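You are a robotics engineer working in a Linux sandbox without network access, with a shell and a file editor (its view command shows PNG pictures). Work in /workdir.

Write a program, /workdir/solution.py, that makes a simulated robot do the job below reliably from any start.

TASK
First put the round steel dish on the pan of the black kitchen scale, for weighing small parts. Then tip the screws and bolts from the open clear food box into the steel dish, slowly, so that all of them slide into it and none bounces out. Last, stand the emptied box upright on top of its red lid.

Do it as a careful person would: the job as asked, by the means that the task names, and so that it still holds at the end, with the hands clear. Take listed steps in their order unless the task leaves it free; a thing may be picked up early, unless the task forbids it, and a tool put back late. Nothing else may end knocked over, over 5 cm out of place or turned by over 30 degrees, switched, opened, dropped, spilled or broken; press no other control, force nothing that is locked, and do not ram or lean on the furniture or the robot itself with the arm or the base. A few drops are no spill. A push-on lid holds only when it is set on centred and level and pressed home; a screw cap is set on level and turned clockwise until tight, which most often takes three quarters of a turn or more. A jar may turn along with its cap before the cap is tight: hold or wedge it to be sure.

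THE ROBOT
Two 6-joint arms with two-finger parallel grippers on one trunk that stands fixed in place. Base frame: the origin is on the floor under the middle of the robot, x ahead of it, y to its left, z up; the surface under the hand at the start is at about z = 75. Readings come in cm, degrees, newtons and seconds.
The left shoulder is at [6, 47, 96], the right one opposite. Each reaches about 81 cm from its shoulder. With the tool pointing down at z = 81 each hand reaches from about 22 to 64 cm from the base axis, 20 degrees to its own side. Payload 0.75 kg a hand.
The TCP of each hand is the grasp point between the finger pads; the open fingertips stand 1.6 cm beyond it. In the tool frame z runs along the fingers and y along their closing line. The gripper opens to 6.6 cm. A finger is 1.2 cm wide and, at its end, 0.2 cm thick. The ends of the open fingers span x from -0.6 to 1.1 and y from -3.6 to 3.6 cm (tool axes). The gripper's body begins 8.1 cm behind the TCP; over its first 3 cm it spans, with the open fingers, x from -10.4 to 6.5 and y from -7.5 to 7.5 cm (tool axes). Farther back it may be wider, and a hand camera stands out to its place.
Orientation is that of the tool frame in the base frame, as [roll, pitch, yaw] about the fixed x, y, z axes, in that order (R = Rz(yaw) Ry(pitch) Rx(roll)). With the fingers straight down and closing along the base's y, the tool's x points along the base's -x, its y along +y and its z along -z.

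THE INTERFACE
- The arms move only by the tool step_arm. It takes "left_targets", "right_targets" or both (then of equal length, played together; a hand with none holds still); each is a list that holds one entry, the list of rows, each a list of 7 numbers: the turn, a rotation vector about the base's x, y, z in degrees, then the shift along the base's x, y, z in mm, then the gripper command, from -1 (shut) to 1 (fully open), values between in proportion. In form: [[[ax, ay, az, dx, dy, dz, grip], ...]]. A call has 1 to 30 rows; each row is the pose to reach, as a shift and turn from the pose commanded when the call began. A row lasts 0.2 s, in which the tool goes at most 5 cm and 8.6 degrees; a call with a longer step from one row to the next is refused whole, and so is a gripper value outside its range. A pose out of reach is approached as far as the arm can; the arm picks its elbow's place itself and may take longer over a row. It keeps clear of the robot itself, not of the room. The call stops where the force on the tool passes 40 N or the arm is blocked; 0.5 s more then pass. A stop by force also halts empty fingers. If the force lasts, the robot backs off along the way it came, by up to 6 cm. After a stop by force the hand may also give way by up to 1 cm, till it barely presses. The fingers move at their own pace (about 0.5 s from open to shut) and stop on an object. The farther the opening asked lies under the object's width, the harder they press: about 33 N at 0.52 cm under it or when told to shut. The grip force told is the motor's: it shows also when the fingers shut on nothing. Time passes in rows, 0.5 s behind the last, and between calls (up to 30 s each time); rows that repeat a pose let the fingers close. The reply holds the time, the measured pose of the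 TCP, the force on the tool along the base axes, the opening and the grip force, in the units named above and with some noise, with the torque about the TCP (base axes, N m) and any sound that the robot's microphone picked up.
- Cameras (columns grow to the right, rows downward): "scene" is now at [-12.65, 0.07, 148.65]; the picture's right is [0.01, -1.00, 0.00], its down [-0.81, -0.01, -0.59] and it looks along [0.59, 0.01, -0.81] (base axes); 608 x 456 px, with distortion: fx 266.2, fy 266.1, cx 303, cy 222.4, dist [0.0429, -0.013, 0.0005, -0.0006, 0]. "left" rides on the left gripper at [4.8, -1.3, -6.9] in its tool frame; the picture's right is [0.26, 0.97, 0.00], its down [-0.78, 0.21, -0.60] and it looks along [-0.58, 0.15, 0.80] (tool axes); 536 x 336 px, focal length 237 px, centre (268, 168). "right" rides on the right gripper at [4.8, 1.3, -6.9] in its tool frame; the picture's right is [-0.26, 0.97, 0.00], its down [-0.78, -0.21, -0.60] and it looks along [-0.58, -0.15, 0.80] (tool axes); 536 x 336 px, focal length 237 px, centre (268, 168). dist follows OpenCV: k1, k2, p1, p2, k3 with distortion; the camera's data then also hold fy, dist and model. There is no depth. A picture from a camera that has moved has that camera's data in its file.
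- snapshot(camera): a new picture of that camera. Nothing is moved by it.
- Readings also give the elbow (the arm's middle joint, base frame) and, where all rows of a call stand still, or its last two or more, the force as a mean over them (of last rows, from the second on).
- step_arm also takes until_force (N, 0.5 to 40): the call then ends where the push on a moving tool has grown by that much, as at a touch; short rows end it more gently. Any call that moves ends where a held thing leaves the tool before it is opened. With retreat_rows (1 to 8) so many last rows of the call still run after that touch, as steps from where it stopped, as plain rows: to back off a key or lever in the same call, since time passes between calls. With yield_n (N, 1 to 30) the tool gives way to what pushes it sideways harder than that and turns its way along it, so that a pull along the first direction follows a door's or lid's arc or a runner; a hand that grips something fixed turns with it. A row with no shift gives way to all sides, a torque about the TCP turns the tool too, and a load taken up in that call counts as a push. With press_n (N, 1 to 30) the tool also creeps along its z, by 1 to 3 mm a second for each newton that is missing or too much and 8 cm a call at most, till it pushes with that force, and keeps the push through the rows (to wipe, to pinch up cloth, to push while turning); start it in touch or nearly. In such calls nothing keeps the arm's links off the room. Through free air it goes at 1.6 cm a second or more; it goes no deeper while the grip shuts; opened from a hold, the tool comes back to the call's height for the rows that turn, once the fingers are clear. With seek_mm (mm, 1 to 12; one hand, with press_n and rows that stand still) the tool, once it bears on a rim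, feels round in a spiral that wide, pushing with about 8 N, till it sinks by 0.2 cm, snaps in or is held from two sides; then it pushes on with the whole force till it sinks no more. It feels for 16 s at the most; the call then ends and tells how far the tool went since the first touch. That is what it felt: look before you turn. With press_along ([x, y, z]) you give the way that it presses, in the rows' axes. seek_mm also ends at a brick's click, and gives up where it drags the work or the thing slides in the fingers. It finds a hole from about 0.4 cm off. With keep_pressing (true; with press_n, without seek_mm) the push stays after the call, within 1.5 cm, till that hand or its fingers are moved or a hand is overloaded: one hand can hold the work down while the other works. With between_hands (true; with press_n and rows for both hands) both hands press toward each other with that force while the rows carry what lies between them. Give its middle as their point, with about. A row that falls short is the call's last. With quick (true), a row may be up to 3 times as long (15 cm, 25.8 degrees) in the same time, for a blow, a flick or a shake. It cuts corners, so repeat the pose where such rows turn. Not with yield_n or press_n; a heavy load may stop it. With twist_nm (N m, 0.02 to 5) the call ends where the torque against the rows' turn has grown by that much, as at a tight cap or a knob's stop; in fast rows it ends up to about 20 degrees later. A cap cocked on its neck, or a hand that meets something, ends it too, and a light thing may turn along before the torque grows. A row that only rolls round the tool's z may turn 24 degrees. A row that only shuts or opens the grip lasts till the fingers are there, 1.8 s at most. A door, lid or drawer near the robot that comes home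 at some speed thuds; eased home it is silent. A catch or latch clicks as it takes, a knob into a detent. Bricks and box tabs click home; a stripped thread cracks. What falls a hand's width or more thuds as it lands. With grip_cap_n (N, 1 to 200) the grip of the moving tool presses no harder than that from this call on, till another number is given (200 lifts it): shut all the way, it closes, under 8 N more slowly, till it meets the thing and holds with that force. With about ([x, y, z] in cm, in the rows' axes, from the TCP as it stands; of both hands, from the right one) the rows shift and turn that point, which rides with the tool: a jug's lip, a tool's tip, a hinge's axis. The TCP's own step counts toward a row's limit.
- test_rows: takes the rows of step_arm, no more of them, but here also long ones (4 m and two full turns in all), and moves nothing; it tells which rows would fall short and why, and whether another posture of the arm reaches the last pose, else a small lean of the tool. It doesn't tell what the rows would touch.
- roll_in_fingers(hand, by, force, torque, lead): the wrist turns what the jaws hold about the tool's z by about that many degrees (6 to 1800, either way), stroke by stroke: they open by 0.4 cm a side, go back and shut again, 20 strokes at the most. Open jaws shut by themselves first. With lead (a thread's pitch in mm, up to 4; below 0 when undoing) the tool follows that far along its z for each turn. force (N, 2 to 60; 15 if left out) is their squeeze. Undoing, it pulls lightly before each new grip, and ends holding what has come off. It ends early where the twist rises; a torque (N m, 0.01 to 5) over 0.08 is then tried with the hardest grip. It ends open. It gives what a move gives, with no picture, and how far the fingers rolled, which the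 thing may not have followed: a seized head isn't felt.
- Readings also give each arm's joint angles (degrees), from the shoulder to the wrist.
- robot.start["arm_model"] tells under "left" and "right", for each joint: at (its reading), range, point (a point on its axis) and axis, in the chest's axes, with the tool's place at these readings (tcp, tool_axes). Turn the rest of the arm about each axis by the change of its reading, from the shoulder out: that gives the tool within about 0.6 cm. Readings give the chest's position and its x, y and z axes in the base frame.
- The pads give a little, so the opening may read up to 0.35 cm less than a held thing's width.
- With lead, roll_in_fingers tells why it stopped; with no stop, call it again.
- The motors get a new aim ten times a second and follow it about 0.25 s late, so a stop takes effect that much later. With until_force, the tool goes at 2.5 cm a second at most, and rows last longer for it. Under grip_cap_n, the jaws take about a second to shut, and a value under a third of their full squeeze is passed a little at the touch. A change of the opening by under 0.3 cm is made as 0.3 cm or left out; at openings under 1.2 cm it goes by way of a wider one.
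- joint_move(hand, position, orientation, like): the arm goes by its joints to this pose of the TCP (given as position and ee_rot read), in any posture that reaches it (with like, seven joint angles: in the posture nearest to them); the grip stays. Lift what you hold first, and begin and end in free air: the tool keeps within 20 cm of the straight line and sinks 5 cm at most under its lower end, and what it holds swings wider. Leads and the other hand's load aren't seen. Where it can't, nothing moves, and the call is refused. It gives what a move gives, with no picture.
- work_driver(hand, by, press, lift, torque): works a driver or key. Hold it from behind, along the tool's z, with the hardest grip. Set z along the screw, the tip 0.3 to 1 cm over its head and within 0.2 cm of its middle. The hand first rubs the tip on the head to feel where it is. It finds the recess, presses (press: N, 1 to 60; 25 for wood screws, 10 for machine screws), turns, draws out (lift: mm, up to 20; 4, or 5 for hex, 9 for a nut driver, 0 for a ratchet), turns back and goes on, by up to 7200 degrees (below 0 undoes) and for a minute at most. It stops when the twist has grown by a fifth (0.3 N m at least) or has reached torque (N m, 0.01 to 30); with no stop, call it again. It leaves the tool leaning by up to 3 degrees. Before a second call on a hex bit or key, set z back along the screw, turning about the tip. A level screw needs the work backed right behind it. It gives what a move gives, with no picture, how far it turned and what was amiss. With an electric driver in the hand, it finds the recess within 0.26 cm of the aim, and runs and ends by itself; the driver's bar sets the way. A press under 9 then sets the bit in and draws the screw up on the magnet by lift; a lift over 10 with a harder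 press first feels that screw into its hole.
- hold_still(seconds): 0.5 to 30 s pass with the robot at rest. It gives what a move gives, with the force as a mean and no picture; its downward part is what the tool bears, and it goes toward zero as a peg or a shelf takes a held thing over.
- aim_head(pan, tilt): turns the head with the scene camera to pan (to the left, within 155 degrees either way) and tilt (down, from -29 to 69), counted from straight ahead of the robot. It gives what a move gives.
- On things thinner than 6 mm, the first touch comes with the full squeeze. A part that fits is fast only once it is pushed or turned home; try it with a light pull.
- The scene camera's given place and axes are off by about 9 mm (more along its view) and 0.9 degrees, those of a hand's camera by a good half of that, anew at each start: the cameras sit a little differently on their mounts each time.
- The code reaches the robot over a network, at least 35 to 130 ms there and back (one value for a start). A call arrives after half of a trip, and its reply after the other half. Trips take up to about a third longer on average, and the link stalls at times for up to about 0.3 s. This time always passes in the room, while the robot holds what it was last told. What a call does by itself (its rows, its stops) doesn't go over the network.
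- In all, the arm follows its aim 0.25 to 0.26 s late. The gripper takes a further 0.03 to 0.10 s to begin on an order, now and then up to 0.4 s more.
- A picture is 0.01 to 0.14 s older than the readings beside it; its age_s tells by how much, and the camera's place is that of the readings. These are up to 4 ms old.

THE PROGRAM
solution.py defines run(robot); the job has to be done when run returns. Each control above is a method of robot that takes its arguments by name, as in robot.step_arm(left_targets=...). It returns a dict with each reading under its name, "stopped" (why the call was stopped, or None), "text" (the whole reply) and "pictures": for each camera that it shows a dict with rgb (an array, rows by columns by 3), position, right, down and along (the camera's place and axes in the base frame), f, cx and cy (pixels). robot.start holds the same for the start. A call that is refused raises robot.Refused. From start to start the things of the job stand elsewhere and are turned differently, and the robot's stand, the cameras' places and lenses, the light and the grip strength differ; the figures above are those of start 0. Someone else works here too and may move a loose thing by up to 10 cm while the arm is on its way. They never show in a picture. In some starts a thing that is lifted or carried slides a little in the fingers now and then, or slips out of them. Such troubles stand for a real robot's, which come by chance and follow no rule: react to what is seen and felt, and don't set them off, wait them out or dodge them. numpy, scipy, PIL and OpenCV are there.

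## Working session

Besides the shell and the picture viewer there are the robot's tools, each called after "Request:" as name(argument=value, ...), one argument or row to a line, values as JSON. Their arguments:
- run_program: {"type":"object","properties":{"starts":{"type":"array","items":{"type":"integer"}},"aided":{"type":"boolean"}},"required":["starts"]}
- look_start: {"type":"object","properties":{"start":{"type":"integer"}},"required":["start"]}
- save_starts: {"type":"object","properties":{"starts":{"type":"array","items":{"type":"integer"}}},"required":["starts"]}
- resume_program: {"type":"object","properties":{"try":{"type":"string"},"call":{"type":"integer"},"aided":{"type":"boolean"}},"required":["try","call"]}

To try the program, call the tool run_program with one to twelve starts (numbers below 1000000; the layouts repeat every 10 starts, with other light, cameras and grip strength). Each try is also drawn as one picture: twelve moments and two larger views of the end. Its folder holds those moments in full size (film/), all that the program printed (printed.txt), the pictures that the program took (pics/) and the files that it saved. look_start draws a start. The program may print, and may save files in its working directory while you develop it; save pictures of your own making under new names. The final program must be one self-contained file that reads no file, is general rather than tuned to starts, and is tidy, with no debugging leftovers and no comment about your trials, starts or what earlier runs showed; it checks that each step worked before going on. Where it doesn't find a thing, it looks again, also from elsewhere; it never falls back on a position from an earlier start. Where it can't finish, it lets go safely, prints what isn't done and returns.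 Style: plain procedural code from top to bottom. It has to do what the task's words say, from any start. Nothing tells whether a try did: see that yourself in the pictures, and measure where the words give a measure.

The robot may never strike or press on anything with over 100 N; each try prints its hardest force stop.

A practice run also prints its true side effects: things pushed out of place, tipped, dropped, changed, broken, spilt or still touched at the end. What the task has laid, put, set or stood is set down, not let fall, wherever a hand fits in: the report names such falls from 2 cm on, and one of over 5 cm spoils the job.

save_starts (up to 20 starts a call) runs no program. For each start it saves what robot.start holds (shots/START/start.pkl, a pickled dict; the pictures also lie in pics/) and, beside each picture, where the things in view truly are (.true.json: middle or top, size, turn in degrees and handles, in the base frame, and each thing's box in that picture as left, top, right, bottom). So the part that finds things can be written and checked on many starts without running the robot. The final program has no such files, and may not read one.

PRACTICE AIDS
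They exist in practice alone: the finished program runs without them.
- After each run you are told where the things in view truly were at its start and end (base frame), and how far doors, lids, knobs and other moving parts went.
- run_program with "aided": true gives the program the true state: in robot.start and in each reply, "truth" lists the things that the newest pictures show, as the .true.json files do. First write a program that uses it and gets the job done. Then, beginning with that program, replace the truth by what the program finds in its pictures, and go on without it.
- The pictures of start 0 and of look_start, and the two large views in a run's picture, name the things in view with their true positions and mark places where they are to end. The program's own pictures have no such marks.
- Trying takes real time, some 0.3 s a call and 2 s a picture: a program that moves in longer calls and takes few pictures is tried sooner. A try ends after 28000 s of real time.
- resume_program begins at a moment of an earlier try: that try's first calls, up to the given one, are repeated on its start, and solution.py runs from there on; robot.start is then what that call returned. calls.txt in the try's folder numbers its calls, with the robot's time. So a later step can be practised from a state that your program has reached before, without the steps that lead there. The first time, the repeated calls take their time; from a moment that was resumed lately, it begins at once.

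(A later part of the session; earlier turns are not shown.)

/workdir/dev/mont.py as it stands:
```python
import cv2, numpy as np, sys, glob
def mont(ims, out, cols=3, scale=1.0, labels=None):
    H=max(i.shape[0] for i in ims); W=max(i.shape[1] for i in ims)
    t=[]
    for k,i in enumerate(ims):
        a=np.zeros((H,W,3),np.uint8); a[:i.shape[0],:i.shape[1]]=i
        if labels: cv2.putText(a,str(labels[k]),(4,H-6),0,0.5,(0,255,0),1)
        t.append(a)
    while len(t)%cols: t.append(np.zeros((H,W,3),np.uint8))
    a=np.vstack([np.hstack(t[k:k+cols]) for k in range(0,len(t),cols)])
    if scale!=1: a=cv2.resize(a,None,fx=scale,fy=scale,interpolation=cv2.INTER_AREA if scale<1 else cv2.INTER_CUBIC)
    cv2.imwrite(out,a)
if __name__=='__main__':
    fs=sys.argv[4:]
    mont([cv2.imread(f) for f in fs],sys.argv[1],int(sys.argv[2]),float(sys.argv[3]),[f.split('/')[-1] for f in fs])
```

View /workdir/m.png

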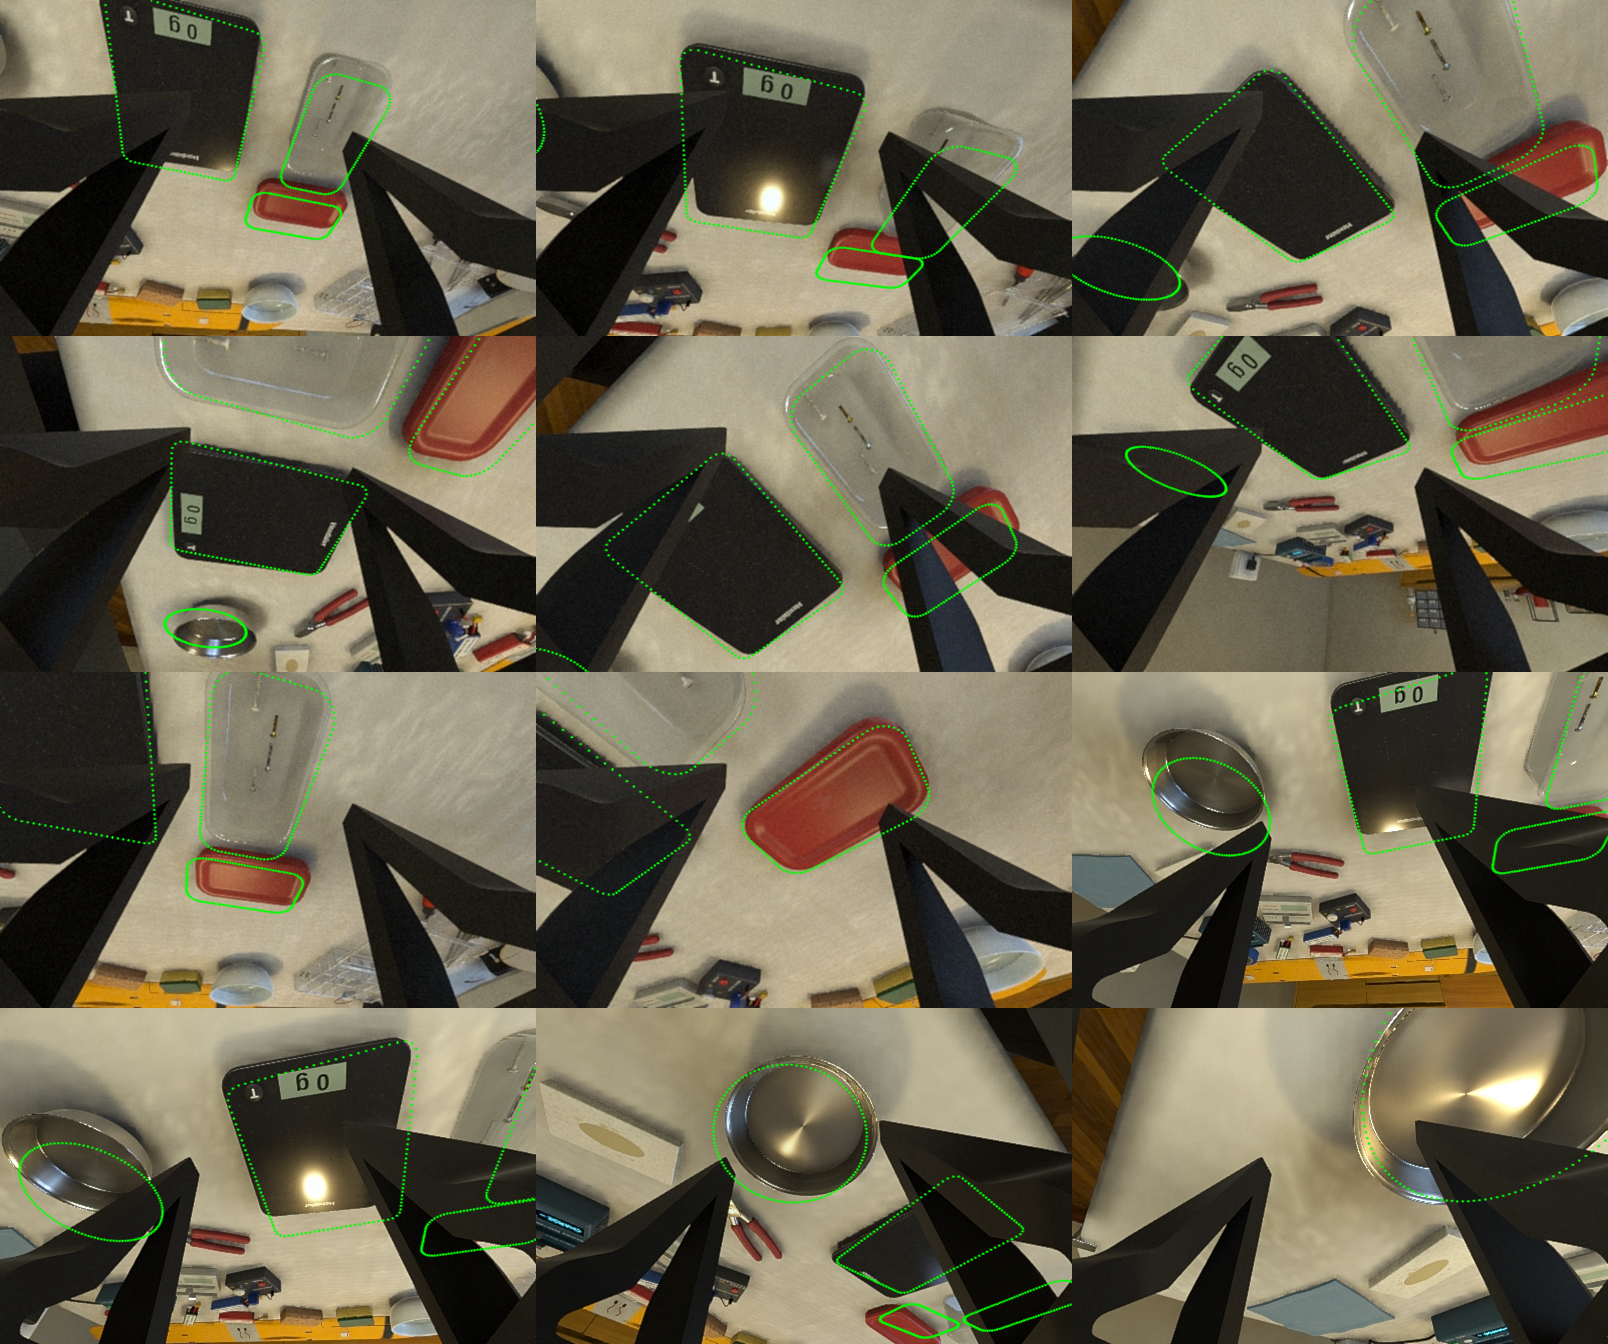

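```bash
cd /workdir; cat > dev/lib.py <<'EOF'
import numpy as np, pickle, time
from scipy.spatial.transform import Rotation as Rot
def rot(ax,a): return Rot.from_euler(ax,a,degrees=True)
DOWN=Rot.from_matrix(np.diag([-1.,1,-1]))
def down(yaw,pitch=0,lean=0):
    # pitch>0: fingers point forward (away from camera side); lean>0: fingers point to tool +y
    return rot('z',yaw)*rot('x',lean)*rot('y',-pitch)*DOWN
class B:
    def __init__(s,robot):
        s.robot=robot; s.r=robot.start; s.log=[]; s.grip={'left':1,'right':1}
        for h in s.grip:
            if s.r[h+'_opening']<3: s.grip[h]=-1
        s.cmd={h:s.pose(h) for h in s.grip}; s.truth=robot.start.get('truth')
    def pose(s,h):
        return np.array(s.r[h+'_position'],float), Rot.from_euler('xyz',s.r[h+'_ee_rot'],degrees=True)
    def rows(s,h,poses,grip=None,**kw):
        if grip is not None: s.grip[h]=grip
        for i in range(0,len(poses),30):
            p0,R0=s.cmd[h]
            rows=[[float(v) for v in [*(R*R0.inv()).as_rotvec(degrees=True),*((p-p0)*10),s.grip[h]]] for p,R in poses[i:i+30]]
            s.r=s.robot.step_arm(**{h+'_targets':[rows]},**kw)
            s.cmd[h]=poses[i:i+30][-1]
            if s.r['stopped']:
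                print('STOP',s.r['stopped']); s.cmd[h]=s.pose(h); break
    def line(s,h,p,R,step=2.5,astep=6,**kw):
        p0,R0=s.cmd[h]; d=np.array(p)-p0; rv=(R*R0.inv()).as_rotvec(degrees=True)
        n=int(max(np.linalg.norm(d)/step,np.linalg.norm(rv)/astep,1)+.999)
        s.rows(h,[(p0+d*k/n,Rot.from_rotvec(rv*k/n,degrees=True)*R0) for k in range(1,n+1)],**kw)
    def show(s,h,tag=''):
        p1,R1=s.pose(h); p,R=s.cmd[h]
        print(tag,h,'t',s.r['time_s'],'pos',p1,'lag',np.round(p1-p,2),np.round((R1*R.inv()).as_rotvec(degrees=True),1),'F',s.r[h+'_wrist_force'],'open',s.r[h+'_opening'],s.r[h+'_grip_force'],'q',s.r[h+'_joint angles'],[ (k,v) for k,v in s.r.items() if 'sound' in k or 'hear' in k])
    def move(s,h,p,R,fix=1,tag='',**kw):
        p=np.array(p,float)
        s.line(h,p,R,**kw)
        for _ in range(fix):
            p1,R1=s.pose(h); pc,Rc=s.cmd[h]
            if np.linalg.norm(p1-p)<.15 or s.r['stopped']: break
            s.line(h,pc+p-p1,R*R1.inv()*Rc)
        s.show(h,tag)
    def shift(s,h,d,tag='',**kw):
        pc,Rc=s.cmd[h]; s.line(h,pc+d,Rc,**kw); s.show(h,tag)
    def setgrip(s,h,g,n=3,**kw):
        s.rows(h,[s.cmd[h]]*n,grip=g,**kw); s.show(h,'grip')
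    def snap(s,c,tag=''):
        r=s.robot.snapshot(camera=c); s.truth=r.get('truth')
        s.log.append(dict(tag=tag,cam=c,pic=dict(r['pictures'][c]),r={k:v for k,v in s.r.items() if k!='pictures'},truth=s.truth))
        return r['pictures'][c]
    def T(s,name):
        t=s.truth['things'] if isinstance(s.truth,dict) else s.truth
        for x in t:
            if x['name']==name: return x
    def tell(s,*names):
        for n in names:
            x=s.T(n)
            print('   TRUE',n,x and (x['centre'],x['yaw'],x['tilt'],x['foot_top_z']))
    def save(s): pickle.dump(s.log,open('log.pkl','wb'))
EOF
cat > solution.py <<'EOF'
import sys; sys.path.insert(0,'/workdir/dev')
from lib import *
def run(robot):
    b=B(robot)
    try: go(b)
    finally: b.save()
def go(b):
    D='steel parts dish'; X='food box'
    b.move('left',[25,40,105],down(0),fix=0)
    b.snap('scene')
    c=np.array(b.T(D)['centre']); pan=np.array(b.T('kitchen scale pan')['top'])
    R=down(0,0,13)
    g=np.array([c[0],c[1]-6.9,78.4]); z=R.as_matrix()[:,2]
    b.move('right',g-z*12,R,grip=0.5); b.snap('right','pre')
    b.move('right',g-z*5,R); b.snap('right','pre')
    b.move('right',g,R,step=1); b.snap('right','at'); b.tell(D)
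    b.setgrip('right',-1,4); b.snap('right','shut'); b.tell(D)
    b.shift('right',[0,0,5],step=1); b.snap('right','up'); b.tell(D); b.snap('scene')
    print(b.r['text'])
    c2=np.array(b.T(D)['centre']); p,_=b.pose('right')
    t=p+[pan[0]-c2[0],pan[1]-c2[1],0]
    b.move('right',t,R); b.snap('right','over'); b.tell(D); b.snap('scene')
    for k in range(12):
        b.shift('right',[0,0,-.3]); 
    b.snap('right','down'); b.tell(D); b.snap('scene')
    b.setgrip('right',0,4); b.snap('right'); b.tell(D)
    b.shift('right',-z*8); b.snap('right'); b.tell(D)
    b.move('right',[25,-30,100],down(45),fix=0,grip=1)
    b.snap('scene'); b.tell(D)
    c=np.array(b.T(X)['centre'])
    R=down(0,0,-12); z=R.as_matrix()[:,2]
    g=np.array([c[0],c[1]+4.0,79.9])
    b.move('left',g-z*14+[-5,0,0],R,grip=0.5); b.snap('left','pre')
    b.move('left',g-z*5,R); b.snap('left','pre')
    b.move('left',g,R,step=1); b.snap('left','at'); b.tell(X)
    b.setgrip('left',-1,4); b.snap('left','shut'); b.tell(X)
    b.shift('left',[0,0,5],step=1); b.snap('left','up'); b.tell(X); b.snap('scene'); b.snap('right')
    for k in range(6):
        b.shift('left',[0,0,-1]); 
    b.snap('left','down'); b.tell(X)
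    b.setgrip('left',0,4); b.shift('left',-z*8); b.snap('left'); b.tell(X)
EOF
```

```text
(no output)
```

Request:
run_program(
  starts=[0],
  aided=true,
)

```text
start 0: the program ran to its end; ended at 56 s after 65 calls; force stops 0; side effects: none; picture: runs/003_start0/film.png
truly, at the start (base frame, cm): steel parts dish middle [36.4, -27.5, 77.1], turned -144.0 degrees; kitchen scale pan top [41.8, -1.0, 76.8], turned -90.0 degrees; food box middle [38.0, 18.0, 78.0], turned 0.0 degrees; steel bolt middle [38.3, 19.2, 75.6], turned -90.0 degrees; brass bolt middle [35.2, 19.2, 75.6], turned -90.0 degrees; nylon wing screw middle [41.0, 18.0, 75.7], turned -90.0 degrees; nylon wing screw middle [32.6, 17.1, 75.7], turned -90.0 degrees; lid middle [57.0, 19.9, 76.3], turned -90.0 degrees; kitchen scale tare button middle [31.4, -6.5, 76.9], slid to -0.0 (shut 0.0, open 0.2); kitchen scale middle [40.0, -1.0, 75.9], turned -90.0 degrees; pliers middle [55.8, -21.7, 75.8], turned -118.0 degrees
truly, at the end (base frame, cm): steel parts dish middle [43.4, 0.7, 78.9], turned -139.0 degrees; kitchen scale pan top [41.8, -1.0, 76.8], turned -90.0 degrees; food box middle [38.0, 17.6, 78.0], turned -5.0 degrees; steel bolt middle [38.5, 20.2, 75.6], turned 97.0 degrees; brass bolt middle [35.2, 20.5, 75.6], turned -58.0 degrees; nylon wing screw middle [40.9, 19.6, 75.7], turned -62.0 degrees; nylon wing screw middle [32.5, 19.2, 75.7], turned -62.0 degrees; lid middle [57.0, 19.9, 76.3], turned -90.0 degrees; kitchen scale middle [40.0, -1.0, 75.9], turned -90.0 degrees; kitchen scale tare button middle [31.4, -6.5, 76.9], slid to -0.0 (shut 0.0, open 0.2); cross screwdriver middle [65.5, 55.6, 75.7], turned 120.0 degrees; pliers middle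 [55.8, -21.7, 75.8], turned -118.0 degrees; foam repair panel middle [55.0, -43.5, 75.8], turned -76.0 degrees
truly, parts that move: kitchen scale tare button slides from 0 (shut) to 2 (open) mm: -0 at the start, -0 to -0 on the way, -0 at the end; servo tester knob turns from -120 (shut) to 120 (open) degrees: -120 at the start, -120 to -120 on the way, -120 at the end; charger mode button slides from 0 (shut) to 2 (open) mm: -0 at the start, -0 to -0 on the way, -0 at the end; charger start button slides from 0 (shut) to 2 (open) mm: -0 at the start, -0 to -0 on the way, -0 at the end; servo tester power button slides from 0 (shut) to 2 (open) mm: -0 at the start, -0 to -0 on the way, -0 at the end
.9, -17.6, 0.0, 119.6, 1.1, 78.3, -3.5] []
   TRUE steel parts dish ([43.4, 0.7, 78.9], -139.0, 0, [76.8, 81.0])
 left t 38.7 pos [33.1  24.85 93.6 ] lag [-0.35  0.42  0.42] [-0.4 -0.2  0.1] F [-10.3, 7.3, -1.3] open 5.0 0.1 q [33.5, -1.0, 0.0, 116.7, 12.1, 58.1, 27.5] []
 left t 41.0 pos [38.08 23.09 84.82] lag [-0.46  0.47  0.49] [-0.6 -0.2  0.1] F [-9.2, 7.9, 2.2] open 5.0 0.1 q [31.6, 16.5, 0.0, 112.2, 14.4, 45.7, 22.1] []
 left t 43.5 pos [37.59 22.22 79.68] lag [-0.44  0.43  0.66] [-0.6 -0.1  0.4] F [-9.1, 6.6, 4.0] open 5.0 0.0 q [33.0, 23.5, 0.0, 113.5, 16.9, 38.0, 20.2] []
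   TRUE food box ([38.0, 18.0, 78.0], 0.0, 0, [75.0, 81.1])
grip left t 45.4 pos [37.66 22.1  79.65] lag [-0.37  0.31  0.63] [-0.7 -0.3  0.3] F [-7.8, 6.2, 4.2] open 0.27 32.9 q [33.1, 23.6, 0.0, 113.4, 16.9, 37.8, 20.1] []
   TRUE food box ([37.7, 18.0, 78.1], -5.0, 1, [75.0, 81.2])
 left t 47.1 pos [37.2  22.33 82.96] lag [-0.83  0.54 -1.06] [0.4 1.6 0.2] F [-0.6, 0.5, -11.7] open 0.27 33.0 q [33.1, 19.4, 0.0, 111.8, 14.7, 45.5, 23.1] []
   TRUE food box ([37.2, 18.4, 81.3], -5.0, 2, [78.0, 84.6])
 left t 48.2 pos [37.52 22.14 83.02] lag [-0.51  0.35 -0.  ] [-0.1  0.7  0.1] F [0.4, -1.4, -0.7] open 0.27 32.7 q [33.1, 19.4, 0.0, 111.8, 14.8, 44.6, 22.7] []
 left t 49.0 pos [37.89 21.95 82.8 ] lag [-0.14  0.16  0.78] [-0.8 -0.4  0.1] F [1.8, -1.6, 6.3] open 0.27 33.3 q [33.1, 19.7, 0.0, 111.9, 15.2, 42.9, 22.1] []
 left t 49.8 pos [37.86 21.98 81.88] lag [-0.17  0.19  0.86] [-0.8 -0.5 -0. ] F [1.3, -1.5, 5.2] open 0.27 33.3 q [33.1, 20.8, 0.0, 112.4, 15.7, 41.3, 21.4] []
 left t 50.5 pos [37.88 21.93 80.93] lag [-0.15  0.14  0.91] [-0.8 -0.4  0.2] F [2.1, -0.4, 5.2] open 0.27 33.7 q [33.1, 22.1, 0.0, 112.6, 16.2, 39.8, 20.8] []
 left t 51.3 pos [37.9  21.91 79.85] lag [-0.13  0.12  0.83] [-0.8 -0.4  0.2] F [2.1, -0.7, 5.3] open 0.27 33.1 q [33.1, 23.6, 0.0, 112.8, 16.8, 38.2, 20.1] []
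 left t 52.1 pos [38.03 21.83 79.63] lag [0.   0.04 1.61] [-1.2 -0.8 -0. ] F [-1.9, 2.6, 21.7] open 0.27 32.6 q [33.1, 23.9, 0.0, 112.9, 17.4, 37.3, 19.3] []
   TRUE food box ([38.0, 17.7, 78.1], -5.0, 1, [75.0, 81.2])
grip left t 54.2 pos [37.88 22.   78.85] lag [-0.15  0.21  0.83] [-1.  -0.5 -0. ] F [0.4, -0.5, 6.3] open 3.28 0.0 q [33.0, 24.9, 0.0, 113.2, 17.7, 36.5, 18.8] []
 left t 55.6 pos [37.23 23.83 84.98] lag [-0.8   0.38 -0.87] [ 0.   1.3 -0.1] F [-1.0, -1.0, -10.3] open 3.28 0.1 q [31.1, 15.7, 0.0, 113.0, 14.5, 48.0, 21.3] []
   TRUE food box ([38.0, 17.6, 78.0], -5.0, 0, [75.0, 81.1])
```

```bash
cd /workdir; d=$(ls -d runs/* | tail -1); grep -v '^left_\|^right_' $d/printed.txt | sed 's/ q \[.*//' | cut -c1-200; ls $d/pics/*.png
```

```text
 left t 3.1 pos [ 25.27  39.92 105.63] lag [ 0.27 -0.08  0.63] [-0.4  0.1  0.1] F [9.8, -5.0, 3.8] open 6.61 0.1
 right t 6.8 pos [ 36.33 -37.23  90.06] lag [-0.2  -0.08  0.67] [ 1.  -0.4  0. ] F [-1.1, -1.1, 5.2] open 5.0 0.0
 right t 8.9 pos [ 36.4  -35.47  83.29] lag [-0.03 -0.24  0.85] [ 0.9 -0.5 -0.7] F [0.4, -0.2, 5.5] open 5.0 0.0
 right t 11.3 pos [ 36.06 -34.38  78.24] lag [-0.33 -0.22  0.58] [ 0.9 -0.2 -0.1] F [-7.3, -3.2, 5.3] open 5.0 0.0
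   TRUE steel parts dish ([36.4, -27.5, 77.1], -144.0, 0, [75.0, 79.2])
grip right t 13.0 pos [ 36.43 -34.14  78.34] lag [0.04 0.02 0.68] [ 1.1 -0.2 -1.9] F [0.0, 1.3, 6.8] open 0.77 32.9
   TRUE steel parts dish ([36.2, -27.3, 77.2], -138.0, 1, [74.9, 79.5])
 right t 14.7 pos [ 35.48 -34.52  81.81] lag [-0.91 -0.36 -0.85] [-0.1  1.9 -0.1] F [-0.2, 0.5, -14.7] open 0.34 33.3
   TRUE steel parts dish ([33.6, -28.2, 79.4], -123.0, 11, [75.3, 83.5])
time_s: 14.7
right joints allow a turn about the tool's z of: [170.0, -170.0]
chest position: [0.0, -0.02, 96.0]
chest axes: [[1.0, 0.0, 0.0], [0.0, 1.0, 0.0], [0.0, 0.0, 1.0]]
head pan, tilt: [0.5, 54.1]
 right t 18.7 pos [43.74 -7.28 81.67] lag [-0.31 -0.7  -0.15] [-0.  -0.  -0.1] F [-15.0, -15.1, 1.5] open 0.32 32.3
   TRUE steel parts dish ([42.0, -0.3, 79.5], -123.0, 9, [76.1, 83.0])
 right t 19.7 pos [43.74 -7.29 81.48] lag [-0.31 -0.71 -0.04] [-0.2  0.1 -0.2] F [-13.2, -14.6, 3.2] open 0.32 32.3
 right t 20.5 pos [43.78 -7.33 81.25] lag [-0.27 -0.75  0.03] [-0.3  0.3 -0.2] F [-11.8, -13.6, 3.5] open 0.32 32.6
 right t 21.3 pos [43.83 -7.28 81.14] lag [-0.22 -0.7   0.22] [-0.2  0.1 -0.2] F [-6.0, -7.2, 5.1] open 0.32 33.4
 right t 22.1 pos [43.89 -7.25 80.91] lag [-0.16 -0.67  0.29] [-0.1 -0.1 -0.1] F [-8.6, -12.3, 6.2] open 0.34 32.6
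 right t 22.9 pos [43.97 -7.15 80.77] lag [-0.08 -0.57  0.45] [ 0.1 -0.2 -0.1] F [-2.5, -6.2, 7.7] open 0.34 33.2
 right t 23.7 pos [43.98 -7.14 80.67] lag [-0.07 -0.56  0.65] [ 0.2 -0.4  0.1] F [-2.3, -5.9, 8.4] open 0.34 33.3
 right t 24.7 pos [44.07 -7.11 80.54] lag [ 0.02 -0.53  0.82] [ 0.4 -0.4  0.1] F [-7.9, -10.9, 10.3] open 0.38 32.7
 right t 25.5 pos [44.13 -7.07 80.45] lag [ 0.08 -0.49  1.03] [ 0.5 -0.6  0.2] F [-4.6, -8.9, 12.5] open 0.38 32.9
 right t 26.3 pos [44.22 -7.05 80.36] lag [ 0.17 -0.47  1.24] [ 0.6 -0.7  0.2] F [-5.6, -11.1, 13.6] open 0.38 33.3
 right t 27.1 pos [44.28 -7.01 80.26] lag [ 0.23 -0.43  1.44] [ 0.9 -0.8  0.3] F [-4.0, -9.0, 15.2] open 0.4 32.9
 right t 27.9 pos [44.38 -6.98 80.21] lag [ 0.33 -0.4   1.69] [ 1.  -1.   0.3] F [-4.4, -11.5, 17.5] open 0.4 33.0
 right t 28.7 pos [44.4  -6.95 80.19] lag [ 0.35 -0.37  1.97] [ 1.1 -1.1  0.3] F [-7.7, -14.3, 21.0] open 0.4 32.7
   TRUE steel parts dish ([42.4, 0.1, 78.9], -121.0, 0, [76.8, 81.0])
grip right t 30.5 pos [44.49 -7.1  79.34] lag [ 0.44 -0.52  1.12] [ 0.8 -0.8 -0.4] F [-2.5, -8.6, 12.3] open 3.24 0.1
   TRUE steel parts dish ([42.4, 0.5, 80.2], -122.0, 20, [74.6, 85.8])
 right t 31.9 pos [43.61 -8.57 84.08] lag [-0.44 -0.19 -1.93] [-0.6  1.3  0.1] F [12.0, 11.6, -5.9] open 3.29 0.1
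   TRUE steel parts dish ([43.4, 0.7, 78.9], -139.0, 0, [76.8, 81.0])
 right t 35.2 pos [ 25.29 -29.8  100.16] lag [0.29 0.2  0.16] [ 0.5  0.9 -0.9] F [9.7, 7.0, 0.6] open 6.59 0.1
   TRUE steel parts dish ([43.4, 0.7, 78.9], -139.0, 0, [76.8, 81.0])
 left t 38.7 pos [33.1  24.85 93.6 ] lag [-0.35  0.42  0.42] [-0.4 -0.2  0.1] F [-10.3, 7.3, -1.3] open 5.0 0.1
 left t 41.0 pos [38.08 23.09 84.82] lag [-0.46  0.47  0.49] [-0.6 -0.2  0.1] F [-9.2, 7.9, 2.2] open 5.0 0.1
 left t 43.5 pos [37.59 22.22 79.68] lag [-0.44  0.43  0.66] [-0.6 -0.1  0.4] F [-9.1, 6.6, 4.0] open 5.0 0.0
   TRUE food box ([38.0, 18.0, 78.0], 0.0, 0, [75.0, 81.1])
grip left t 45.4 pos [37.66 22.1  79.65] lag [-0.37  0.31  0.63] [-0.7 -0.3  0.3] F [-7.8, 6.2, 4.2] open 0.27 32.9
   TRUE food box ([37.7, 18.0, 78.1], -5.0, 1, [75.0, 81.2])
 left t 47.1 pos [37.2  22.33 82.96] lag [-0.83  0.54 -1.06] [0.4 1.6 0.2] F [-0.6, 0.5, -11.7] open 0.27 33.0
   TRUE food box ([37.2, 18.4, 81.3], -5.0, 2, [78.0, 84.6])
 left t 48.2 pos [37.52 22.14 83.02] lag [-0.51  0.35 -0.  ] [-0.1  0.7  0.1] F [0.4, -1.4, -0.7] open 0.27 32.7
 left t 49.0 pos [37.89 21.95 82.8 ] lag [-0.14  0.16  0.78] [-0.8 -0.4  0.1] F [1.8, -1.6, 6.3] open 0.27 33.3
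 left t 49.8 pos [37.86 21.98 81.88] lag [-0.17  0.19  0.86] [-0.8 -0.5 -0. ] F [1.3, -1.5, 5.2] open 0.27 33.3
 left t 50.5 pos [37.88 21.93 80.93] lag [-0.15  0.14  0.91] [-0.8 -0.4  0.2] F [2.1, -0.4, 5.2] open 0.27 33.7
 left t 51.3 pos [37.9  21.91 79.85] lag [-0.13  0.12  0.83] [-0.8 -0.4  0.2] F [2.1, -0.7, 5.3] open 0.27 33.1
 left t 52.1 pos [38.03 21.83 79.63] lag [0.   0.04 1.61] [-1.2 -0.8 -0. ] F [-1.9, 2.6, 21.7] open 0.27 32.6
   TRUE food box ([38.0, 17.7, 78.1], -5.0, 1, [75.0, 81.2])
grip left t 54.2 pos [37.88 22.   78.85] lag [-0.15  0.21  0.83] [-1.  -0.5 -0. ] F [0.4, -0.5, 6.3] open 3.28 0.0
 left t 55.6 pos [37.23 23.83 84.98] lag [-0.8   0.38 -0.87] [ 0.   1.3 -0.1] F [-1.0, -1.0, -10.3] open 3.28 0.1
   TRUE food box ([38.0, 17.6, 78.0], -5.0, 0, [75.0, 81.1])
runs/003_start0/pics/000_left.png
runs/003_start0/pics/000_right.png
runs/003_start0/pics/000_scene.png
runs/003_start0/pics/002_scene.png
runs/003_start0/pics/005_right.png
runs/003_start0/pics/009_right.png
runs/003_start0/pics/012_right.png
runs/003_start0/pics/014_right.png
runs/003_start0/pics/017_right.png
runs/003_start0/pics/018_scene.png
runs/003_start0/pics/021_right.png
runs/003_start0/pics/022_scene.png
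runs/003_start0/pics/036_right.png
runs/003_start0/pics/037_scene.png
runs/003_start0/pics/039_right.png
runs/003_start0/pics/041_right.png
runs/003_start0/pics/044_scene.png
runs/003_start0/pics/047_left.png
runs/003_start0/pics/051_left.png
runs/003_start0/pics/054_left.png
runs/003_start0/pics/056_left.png
runs/003_start0/pics/059_left.png
runs/003_start0/pics/060_scene.png
runs/003_start0/pics/061_right.png
runs/003_start0/pics/068_left.png
runs/003_start0/pics/072_left.png
```

```bash
cd /workdir; d=runs/003_start0/pics; python3 dev/mont.py m.png 3 1 $d/009_right.png $d/012_right.png $d/014_right.png $d/017_right.png $d/036_right.png $d/039_right.png $d/047_left.png $d/051_left.png $d/054_left.png $d/056_left.png $d/059_left.png $d/061_right.png
```

```text
(no output)
```

View /workdir/m.png

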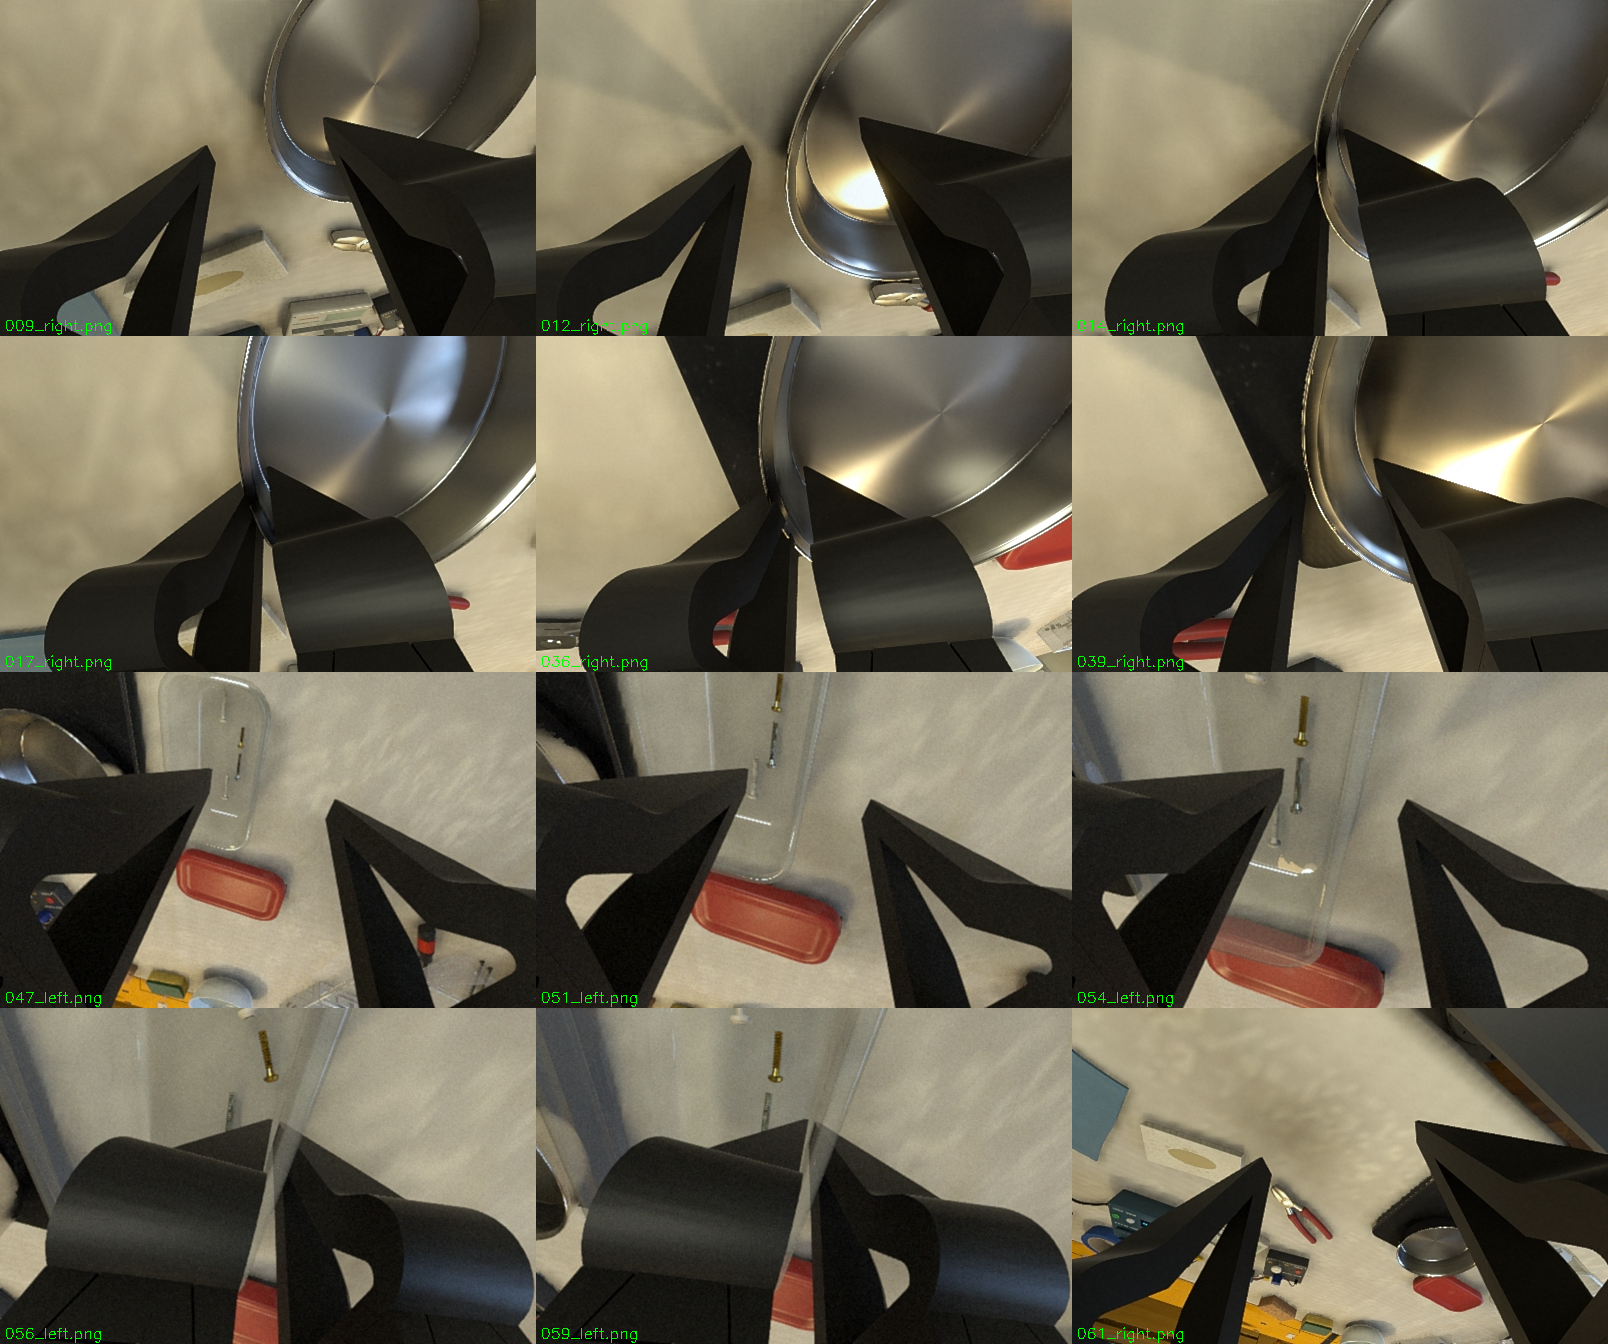

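```bash
cd /workdir; cat > dev/kin.py <<'EOF'
import numpy as np, pickle
from scipy.spatial.transform import Rotation as Rot
AM=pickle.load(open('/workdir/shots/0/start.pkl','rb'))['arm_model']
IDX=[0,1,3,4,5,6]
def fk(h,q,jac=False):
    m=AM[h]; R=np.eye(3); t=np.zeros(3); A=[];P=[]
    for i,qi in zip(IDX,q):
        a=np.array(m['axis'][i]); a/=np.linalg.norm(a); p=np.array(m['point'][i])
        A.append(R@a); P.append(R@p+t+[0,0,96])
        r=Rot.from_rotvec(a*np.radians(qi-m['at'][i])).as_matrix()
        t=t+R@(p-r@p); R=R@r
    p=R@np.array(m['tcp'])+t+[0,0,96]; Rt=R@np.array(m['tool_axes']).T
    if jac:
        J=np.array([np.r_[np.cross(a,p-pp),a] for a,pp in zip(A,P)]).T
        return p,Rt,J,P
    return p,Rt
def ik(h,p,R,q0):
    q=np.array(q0,float); R=R.as_matrix() if hasattr(R,'as_matrix') else R
    W=np.r_[1,1,1,20,20,20]
    for it in range(40):
        pp,RR,J,_=fk(h,q,True)
        e=np.r_[p-pp,Rot.from_matrix(R@RR.T).as_rotvec()]*W
        if np.linalg.norm(e)<.02: break
        J=J*W[:,None]
        dq=np.degrees(J.T@np.linalg.solve(J@J.T+.3*np.eye(6),e)); q+=dq*min(1,15/np.abs(dq).max())
    return q,np.linalg.norm(e)
def home(h): return np.array(AM[h]['at'])[IDX]
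EOF
cat > dev/plan.py <<'EOF'
import sys; sys.path.insert(0,'/workdir/dev')
from kin import *; from lib import rot,down
np.set_printoptions(precision=0,suppress=True,linewidth=200)
SH=np.array([6,47,96.])
def wr(p,R): return np.linalg.norm(p-20*R.as_matrix()[:,2]-SH)
# box frame: origin at bottom centre, x long. grasp at end e (+1 far)
def grasp(e,pitch):
    R=rot('y',e*12)*down(-90,pitch); return np.array([e*7.6,0,5.0]),R
def tool(Rb,pb,G): return Rb.apply(G[0])+pb,Rb*G[1]
def pour(e,pitch,beta,yaw,dish,verbose=False):
    G=grasp(e,pitch); u=np.array([-e*np.cos(np.radians(beta)),np.sin(np.radians(beta)),0])
    lip=np.array([-e*5.6,np.sign(beta)*2.0,6.1])+2.5*u
    q=home('left'); 
    for s in np.linspace(0,1,5):
        q,_=ik('left',np.array([40,15,95.]),rot('z',yaw*s)*rot('y',e*12*s)*down(-90*s,pitch*s),q)
    out=[]
    for th in range(30,131,10):
        Rb=rot('z',yaw)*Rot.from_rotvec(np.cross([0,0,1],u)*th,degrees=True)
        d=rot('z',yaw).apply(u)
        L=np.array([*dish,81.8+max(0,6*np.cos(np.radians(th+12)))])-1.5*d
        p,R=tool(Rb,L-Rb.apply(lip),G); q,err=ik('left',p,R,q)
        body=p+R.apply([[x,y,z] for x in(-10.4,6.5) for y in(-7.5,7.5) for z in(-8.1,-11.1)])
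        out.append([th,wr(p,R),*q,body[:,2].min(),*(p-20*R.as_matrix()[:,2])])
    out=np.array(out)
    if verbose: print(out)
    return out
if __name__=='__main__':
  for e in (1,-1):
    for pitch in (0,20,35):
      for beta in (-30,30):
        for yaw in range(-60,121,20):
            o=pour(e,pitch,beta,yaw,[41.8,-1])
            if o[:,1].max()<59.5 and np.abs(o[:,6]).min()>15 and np.abs(o[:,[5,7]]).max()<170:
                print(e,pitch,beta,yaw,'reach',o[:,1].max().round(1),'j6',o[:,6].min().round(),o[:,6].max().round(),'j5',o[[0,-1],5],'j7',o[[0,-1],7],'body',o[:,8].min().round(),'wrist end',o[-1,9:])
EOF
python3 dev/plan.py
```

```text
1 0 30 60 reach 56.9 j6 72.0 115.0 j5 [ -18. -110.] j7 [15. 52.] body 80.0 wrist end [17. -7. 84.]
1 20 30 40 reach 53.7 j6 29.0 108.0 j5 [ -10. -137.] j7 [-7. 82.] body 80.0 wrist end [19.  8. 82.]
1 20 30 60 reach 50.8 j6 42.0 110.0 j5 [ -31. -123.] j7 [28. 61.] body 80.0 wrist end [17. -1. 82.]
1 20 30 80 reach 59.1 j6 54.0 112.0 j5 [ -40. -121.] j7 [56. 31.] body 80.0 wrist end [18. -9. 82.]
1 35 30 60 reach 46.6 j6 24.0 107.0 j5 [ -62. -137.] j7 [59. 65.] body 81.0 wrist end [18.  4. 82.]
1 35 30 80 reach 54.3 j6 44.0 108.0 j5 [ -66. -126.] j7 [80. 42.] body 81.0 wrist end [18. -4. 82.]
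-1 0 30 20 reach 58.0 j6 68.0 112.0 j5 [ 16. 110.] j7 [ -7. -61.] body 80.0 wrist end [52. 22. 84.]
-1 20 30 0 reach 56.4 j6 49.0 112.0 j5 [ 38. 120.] j7 [-48. -43.] body 80.0 wrist end [54. 21. 82.]
-1 20 30 20 reach 51.1 j6 39.0 109.0 j5 [ 25. 127.] j7 [-17. -69.] body 80.0 wrist end [46. 24. 82.]
-1 20 30 40 reach 55.2 j6 23.0 108.0 j5 [  3. 144.] j7 [ 18. -87.] body 80.0 wrist end [37. 23. 82.]
-1 35 30 0 reach 51.7 j6 37.0 108.0 j5 [ 67. 129.] j7 [-75. -51.] body 81.0 wrist end [49. 22. 82.]
-1 35 30 20 reach 46.5 j6 18.0 108.0 j5 [ 52. 143.] j7 [-44. -71.] body 81.0 wrist end [41. 23. 82.]
```

```bash
cd /workdir; python3 -c "
import cv2,numpy as np,sys
sys.path.insert(0,'dev'); from mont import mont
def en(f,x0,x1,y0,y1,s):
    a=cv2.imread(f)[y0:y1,x0:x1].astype(float); m=np.median(a,(0,1)); a=np.clip((a-m)*3+128,0,255).astype(np.uint8)
    return cv2.resize(a,None,fx=s,fy=s,interpolation=cv2.INTER_CUBIC)
d='runs/002_start0/pics/'
mont([en(d+'017_left.png',230,430,0,200,3),en(d+'026_left.png',0,300,0,300,2),en(d+'010_left.png',330,510,70,250,3.3),en(d+'015_left.png',140,440,0,150,2),cv2.resize(cv2.imread(d+'029_left.png')[30:230,200:400],None,fx=3,fy=3),cv2.resize(cv2.imread(d+'038_right.png')[0:300,0:300],None,fx=2,fy=2)],'m.png')"
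```

```text
(no output)
```

View /workdir/m.png

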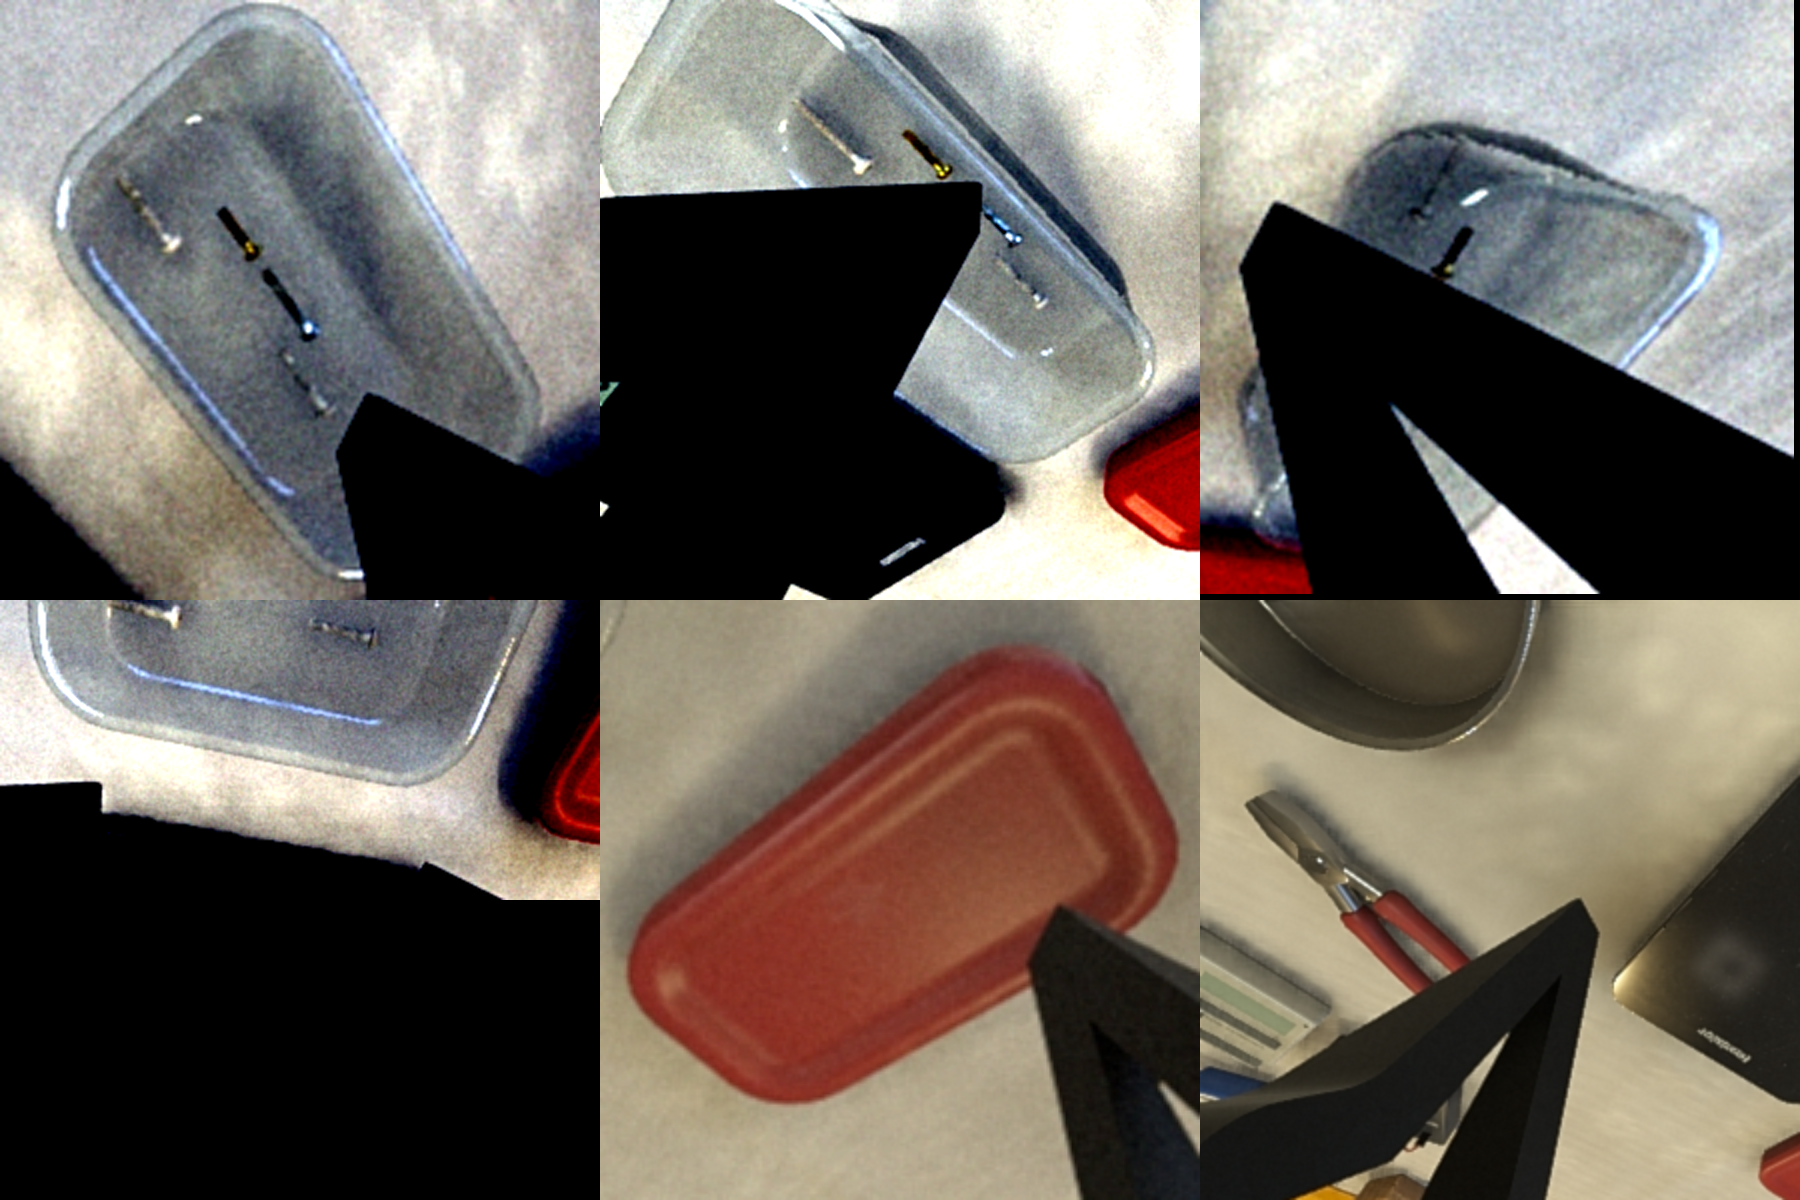

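```bash
cd /workdir; python3 - <<'EOF'
import re
s=open('dev/lib.py').read()
s=s.replace("            s.cmd[h]=poses[i:i+30][-1]\n","            s.cmd[h]=poses[i:i+30][-1]; s.truth=s.r.get('truth')\n")
s=s.replace("'q',s.r[h+'_joint angles'],[ (k,v) for k,v in s.r.items() if 'sound' in k or 'hear' in k])","[l for l in s.r['text'].split('\\n') if not l.startswith(('left_','right_','left j','right j','chest','head','time_s'))])")
s=s.replace("    def save(s)","""    def screws(s):
        t=s.truth['things'] if isinstance(s.truth,dict) else s.truth
        print('   SCREWS',[(x['name'][:5],x['centre']) for x in t if x['name'].endswith(('bolt','screw'))])
    def save(s)""")
open('dev/lib.py','w').write(s)
EOF
cat > solution.py <<'EOF'
import sys; sys.path.insert(0,'/workdir/dev')
from lib import *
def run(robot):
    b=B(robot)
    try: go(b)
    finally: b.save()
D='steel parts dish'; X='food box'
def go(b):
    b.move('left',[25,40,105],down(0),fix=0)
    b.snap('scene')
    c=np.array(b.T(D)['centre']); pan=np.array(b.T('kitchen scale pan')['top'])
    R=down(0,0,21)
    g=np.array([c[0],c[1]-6.9,78.6]); z=R.as_matrix()[:,2]
    b.move('right',g-z*5,R,grip=0.3); b.tell(D)
    b.move('right',g,R,step=1); b.tell(D)
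    b.setgrip('right',-1,4); b.tell(D)
    b.shift('right',[0,0,6],step=1); b.tell(D); b.snap('right','up'); b.tell(D)
    c2=np.array(b.T(D)['centre']); p,_=b.pose('right')
    t=p+[pan[0]-c2[0],pan[1]-c2[1],0]
    b.move('right',t,R); b.tell(D)
    b.shift('right',[0,0,-1.8]); b.tell(D)
    b.shift('right',[0,0,-4],step=.2,until_force=5); b.tell(D)
    print(b.r['text'])
    b.setgrip('right',-.3,4); b.tell(D)
    b.shift('right',-z*8); b.tell(D)
    b.move('right',[30,-25,98],down(60,10),fix=0,grip=1)
    b.snap('scene'); b.tell(D)
    dish=np.array(b.T(D)['centre'])
    c=np.array(b.T(X)['centre']); e=-1; beta=30; yaw=20
    G=(np.array([e*7.4,0,5.0]),rot('y',e*12)*down(-90,10))
    pb=np.array([c[0],c[1],75.]); R=G[1]; g=pb+G[0]; z=R.as_matrix()[:,2]
    b.move('left',g-z*12,R,grip=0.3); b.snap('left','pre')
    b.move('left',g-z*5,R); b.snap('left','pre')
    b.move('left',g,R,step=1); b.tell(X)
    b.setgrip('left',-1,4); b.snap('left','shut'); b.tell(X)
    p,Rr=b.pose('left'); c=np.array(b.T(X)['centre']); Rb=rot('z',b.T(X)['yaw']); pb=c-[0,0,3.05]
    G=(Rb.inv().apply(p-pb),Rb.inv()*Rr)
    b.shift('left',[0,0,9],step=1); b.snap('left','up'); b.tell(X); b.snap('scene'); b.snap('right')
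    u=np.array([-e*np.cos(np.radians(beta)),np.sin(np.radians(beta)),0])
    lip=np.array([-e*5.6,np.sign(beta)*2.0,6.1])+2.5*u
    def at(th):
        Rb=rot('z',yaw)*Rot.from_rotvec(np.cross([0,0,1],u)*th,degrees=True)
        d=rot('z',yaw).apply(u)
        L=np.array([*dish[:2],82.3+max(0,6*np.cos(np.radians(th+12)))])-1.5*d
        pb=L-Rb.apply(lip)
        return Rb.apply(G[0])+pb,Rb*G[1],pb+Rb.apply([0,0,3.05])
    b.move('left',*at(25)[:2],fix=0,step=1.5,astep=3); b.tell(X); b.screws(); print(at(25)[2])
    for t0,t1 in [(25,45),(45,65),(65,80),(80,90),(90,100),(100,110),(110,120)]:
        b.rows('left',[at(t)[:2] for t in np.arange(t0+1,t1+.1,1)]); b.show('left',t1)
        b.snap('right'); b.tell(X,D); print(at(t1)[2].round(1)); b.screws()
        if t1 in(65,100,120): b.snap('scene'); b.snap('left')
    b.rows('left',[at(t)[:2] for t in np.arange(116,24,-4)]); b.show('left')
    lid=np.array(b.T('lid')['centre'])
    Rb=rot('z',-90); pb=np.array([lid[0],lid[1],82])
    Rm=rot('z',-20); b.move('left',Rm.apply(G[0])+[45,20,85],Rm*G[1],fix=0)
    b.move('left',Rb.apply(G[0])+pb,Rb*G[1]); b.snap('scene'); b.snap('left'); b.tell(X); print(b.r['left_joint angles'])
    b.shift('left',[0,0,-3]); b.tell(X); b.snap('scene'); b.snap('left')
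    b.shift('left',[0,0,-4],step=.2,until_force=5); b.tell(X,'lid')
    b.setgrip('left',-.3,4); b.tell(X,'lid')
    b.shift('left',[0,0,8]); b.snap('left'); b.snap('scene'); b.tell(X,'lid'); b.screws()
EOF
```

```text
(no output)
```

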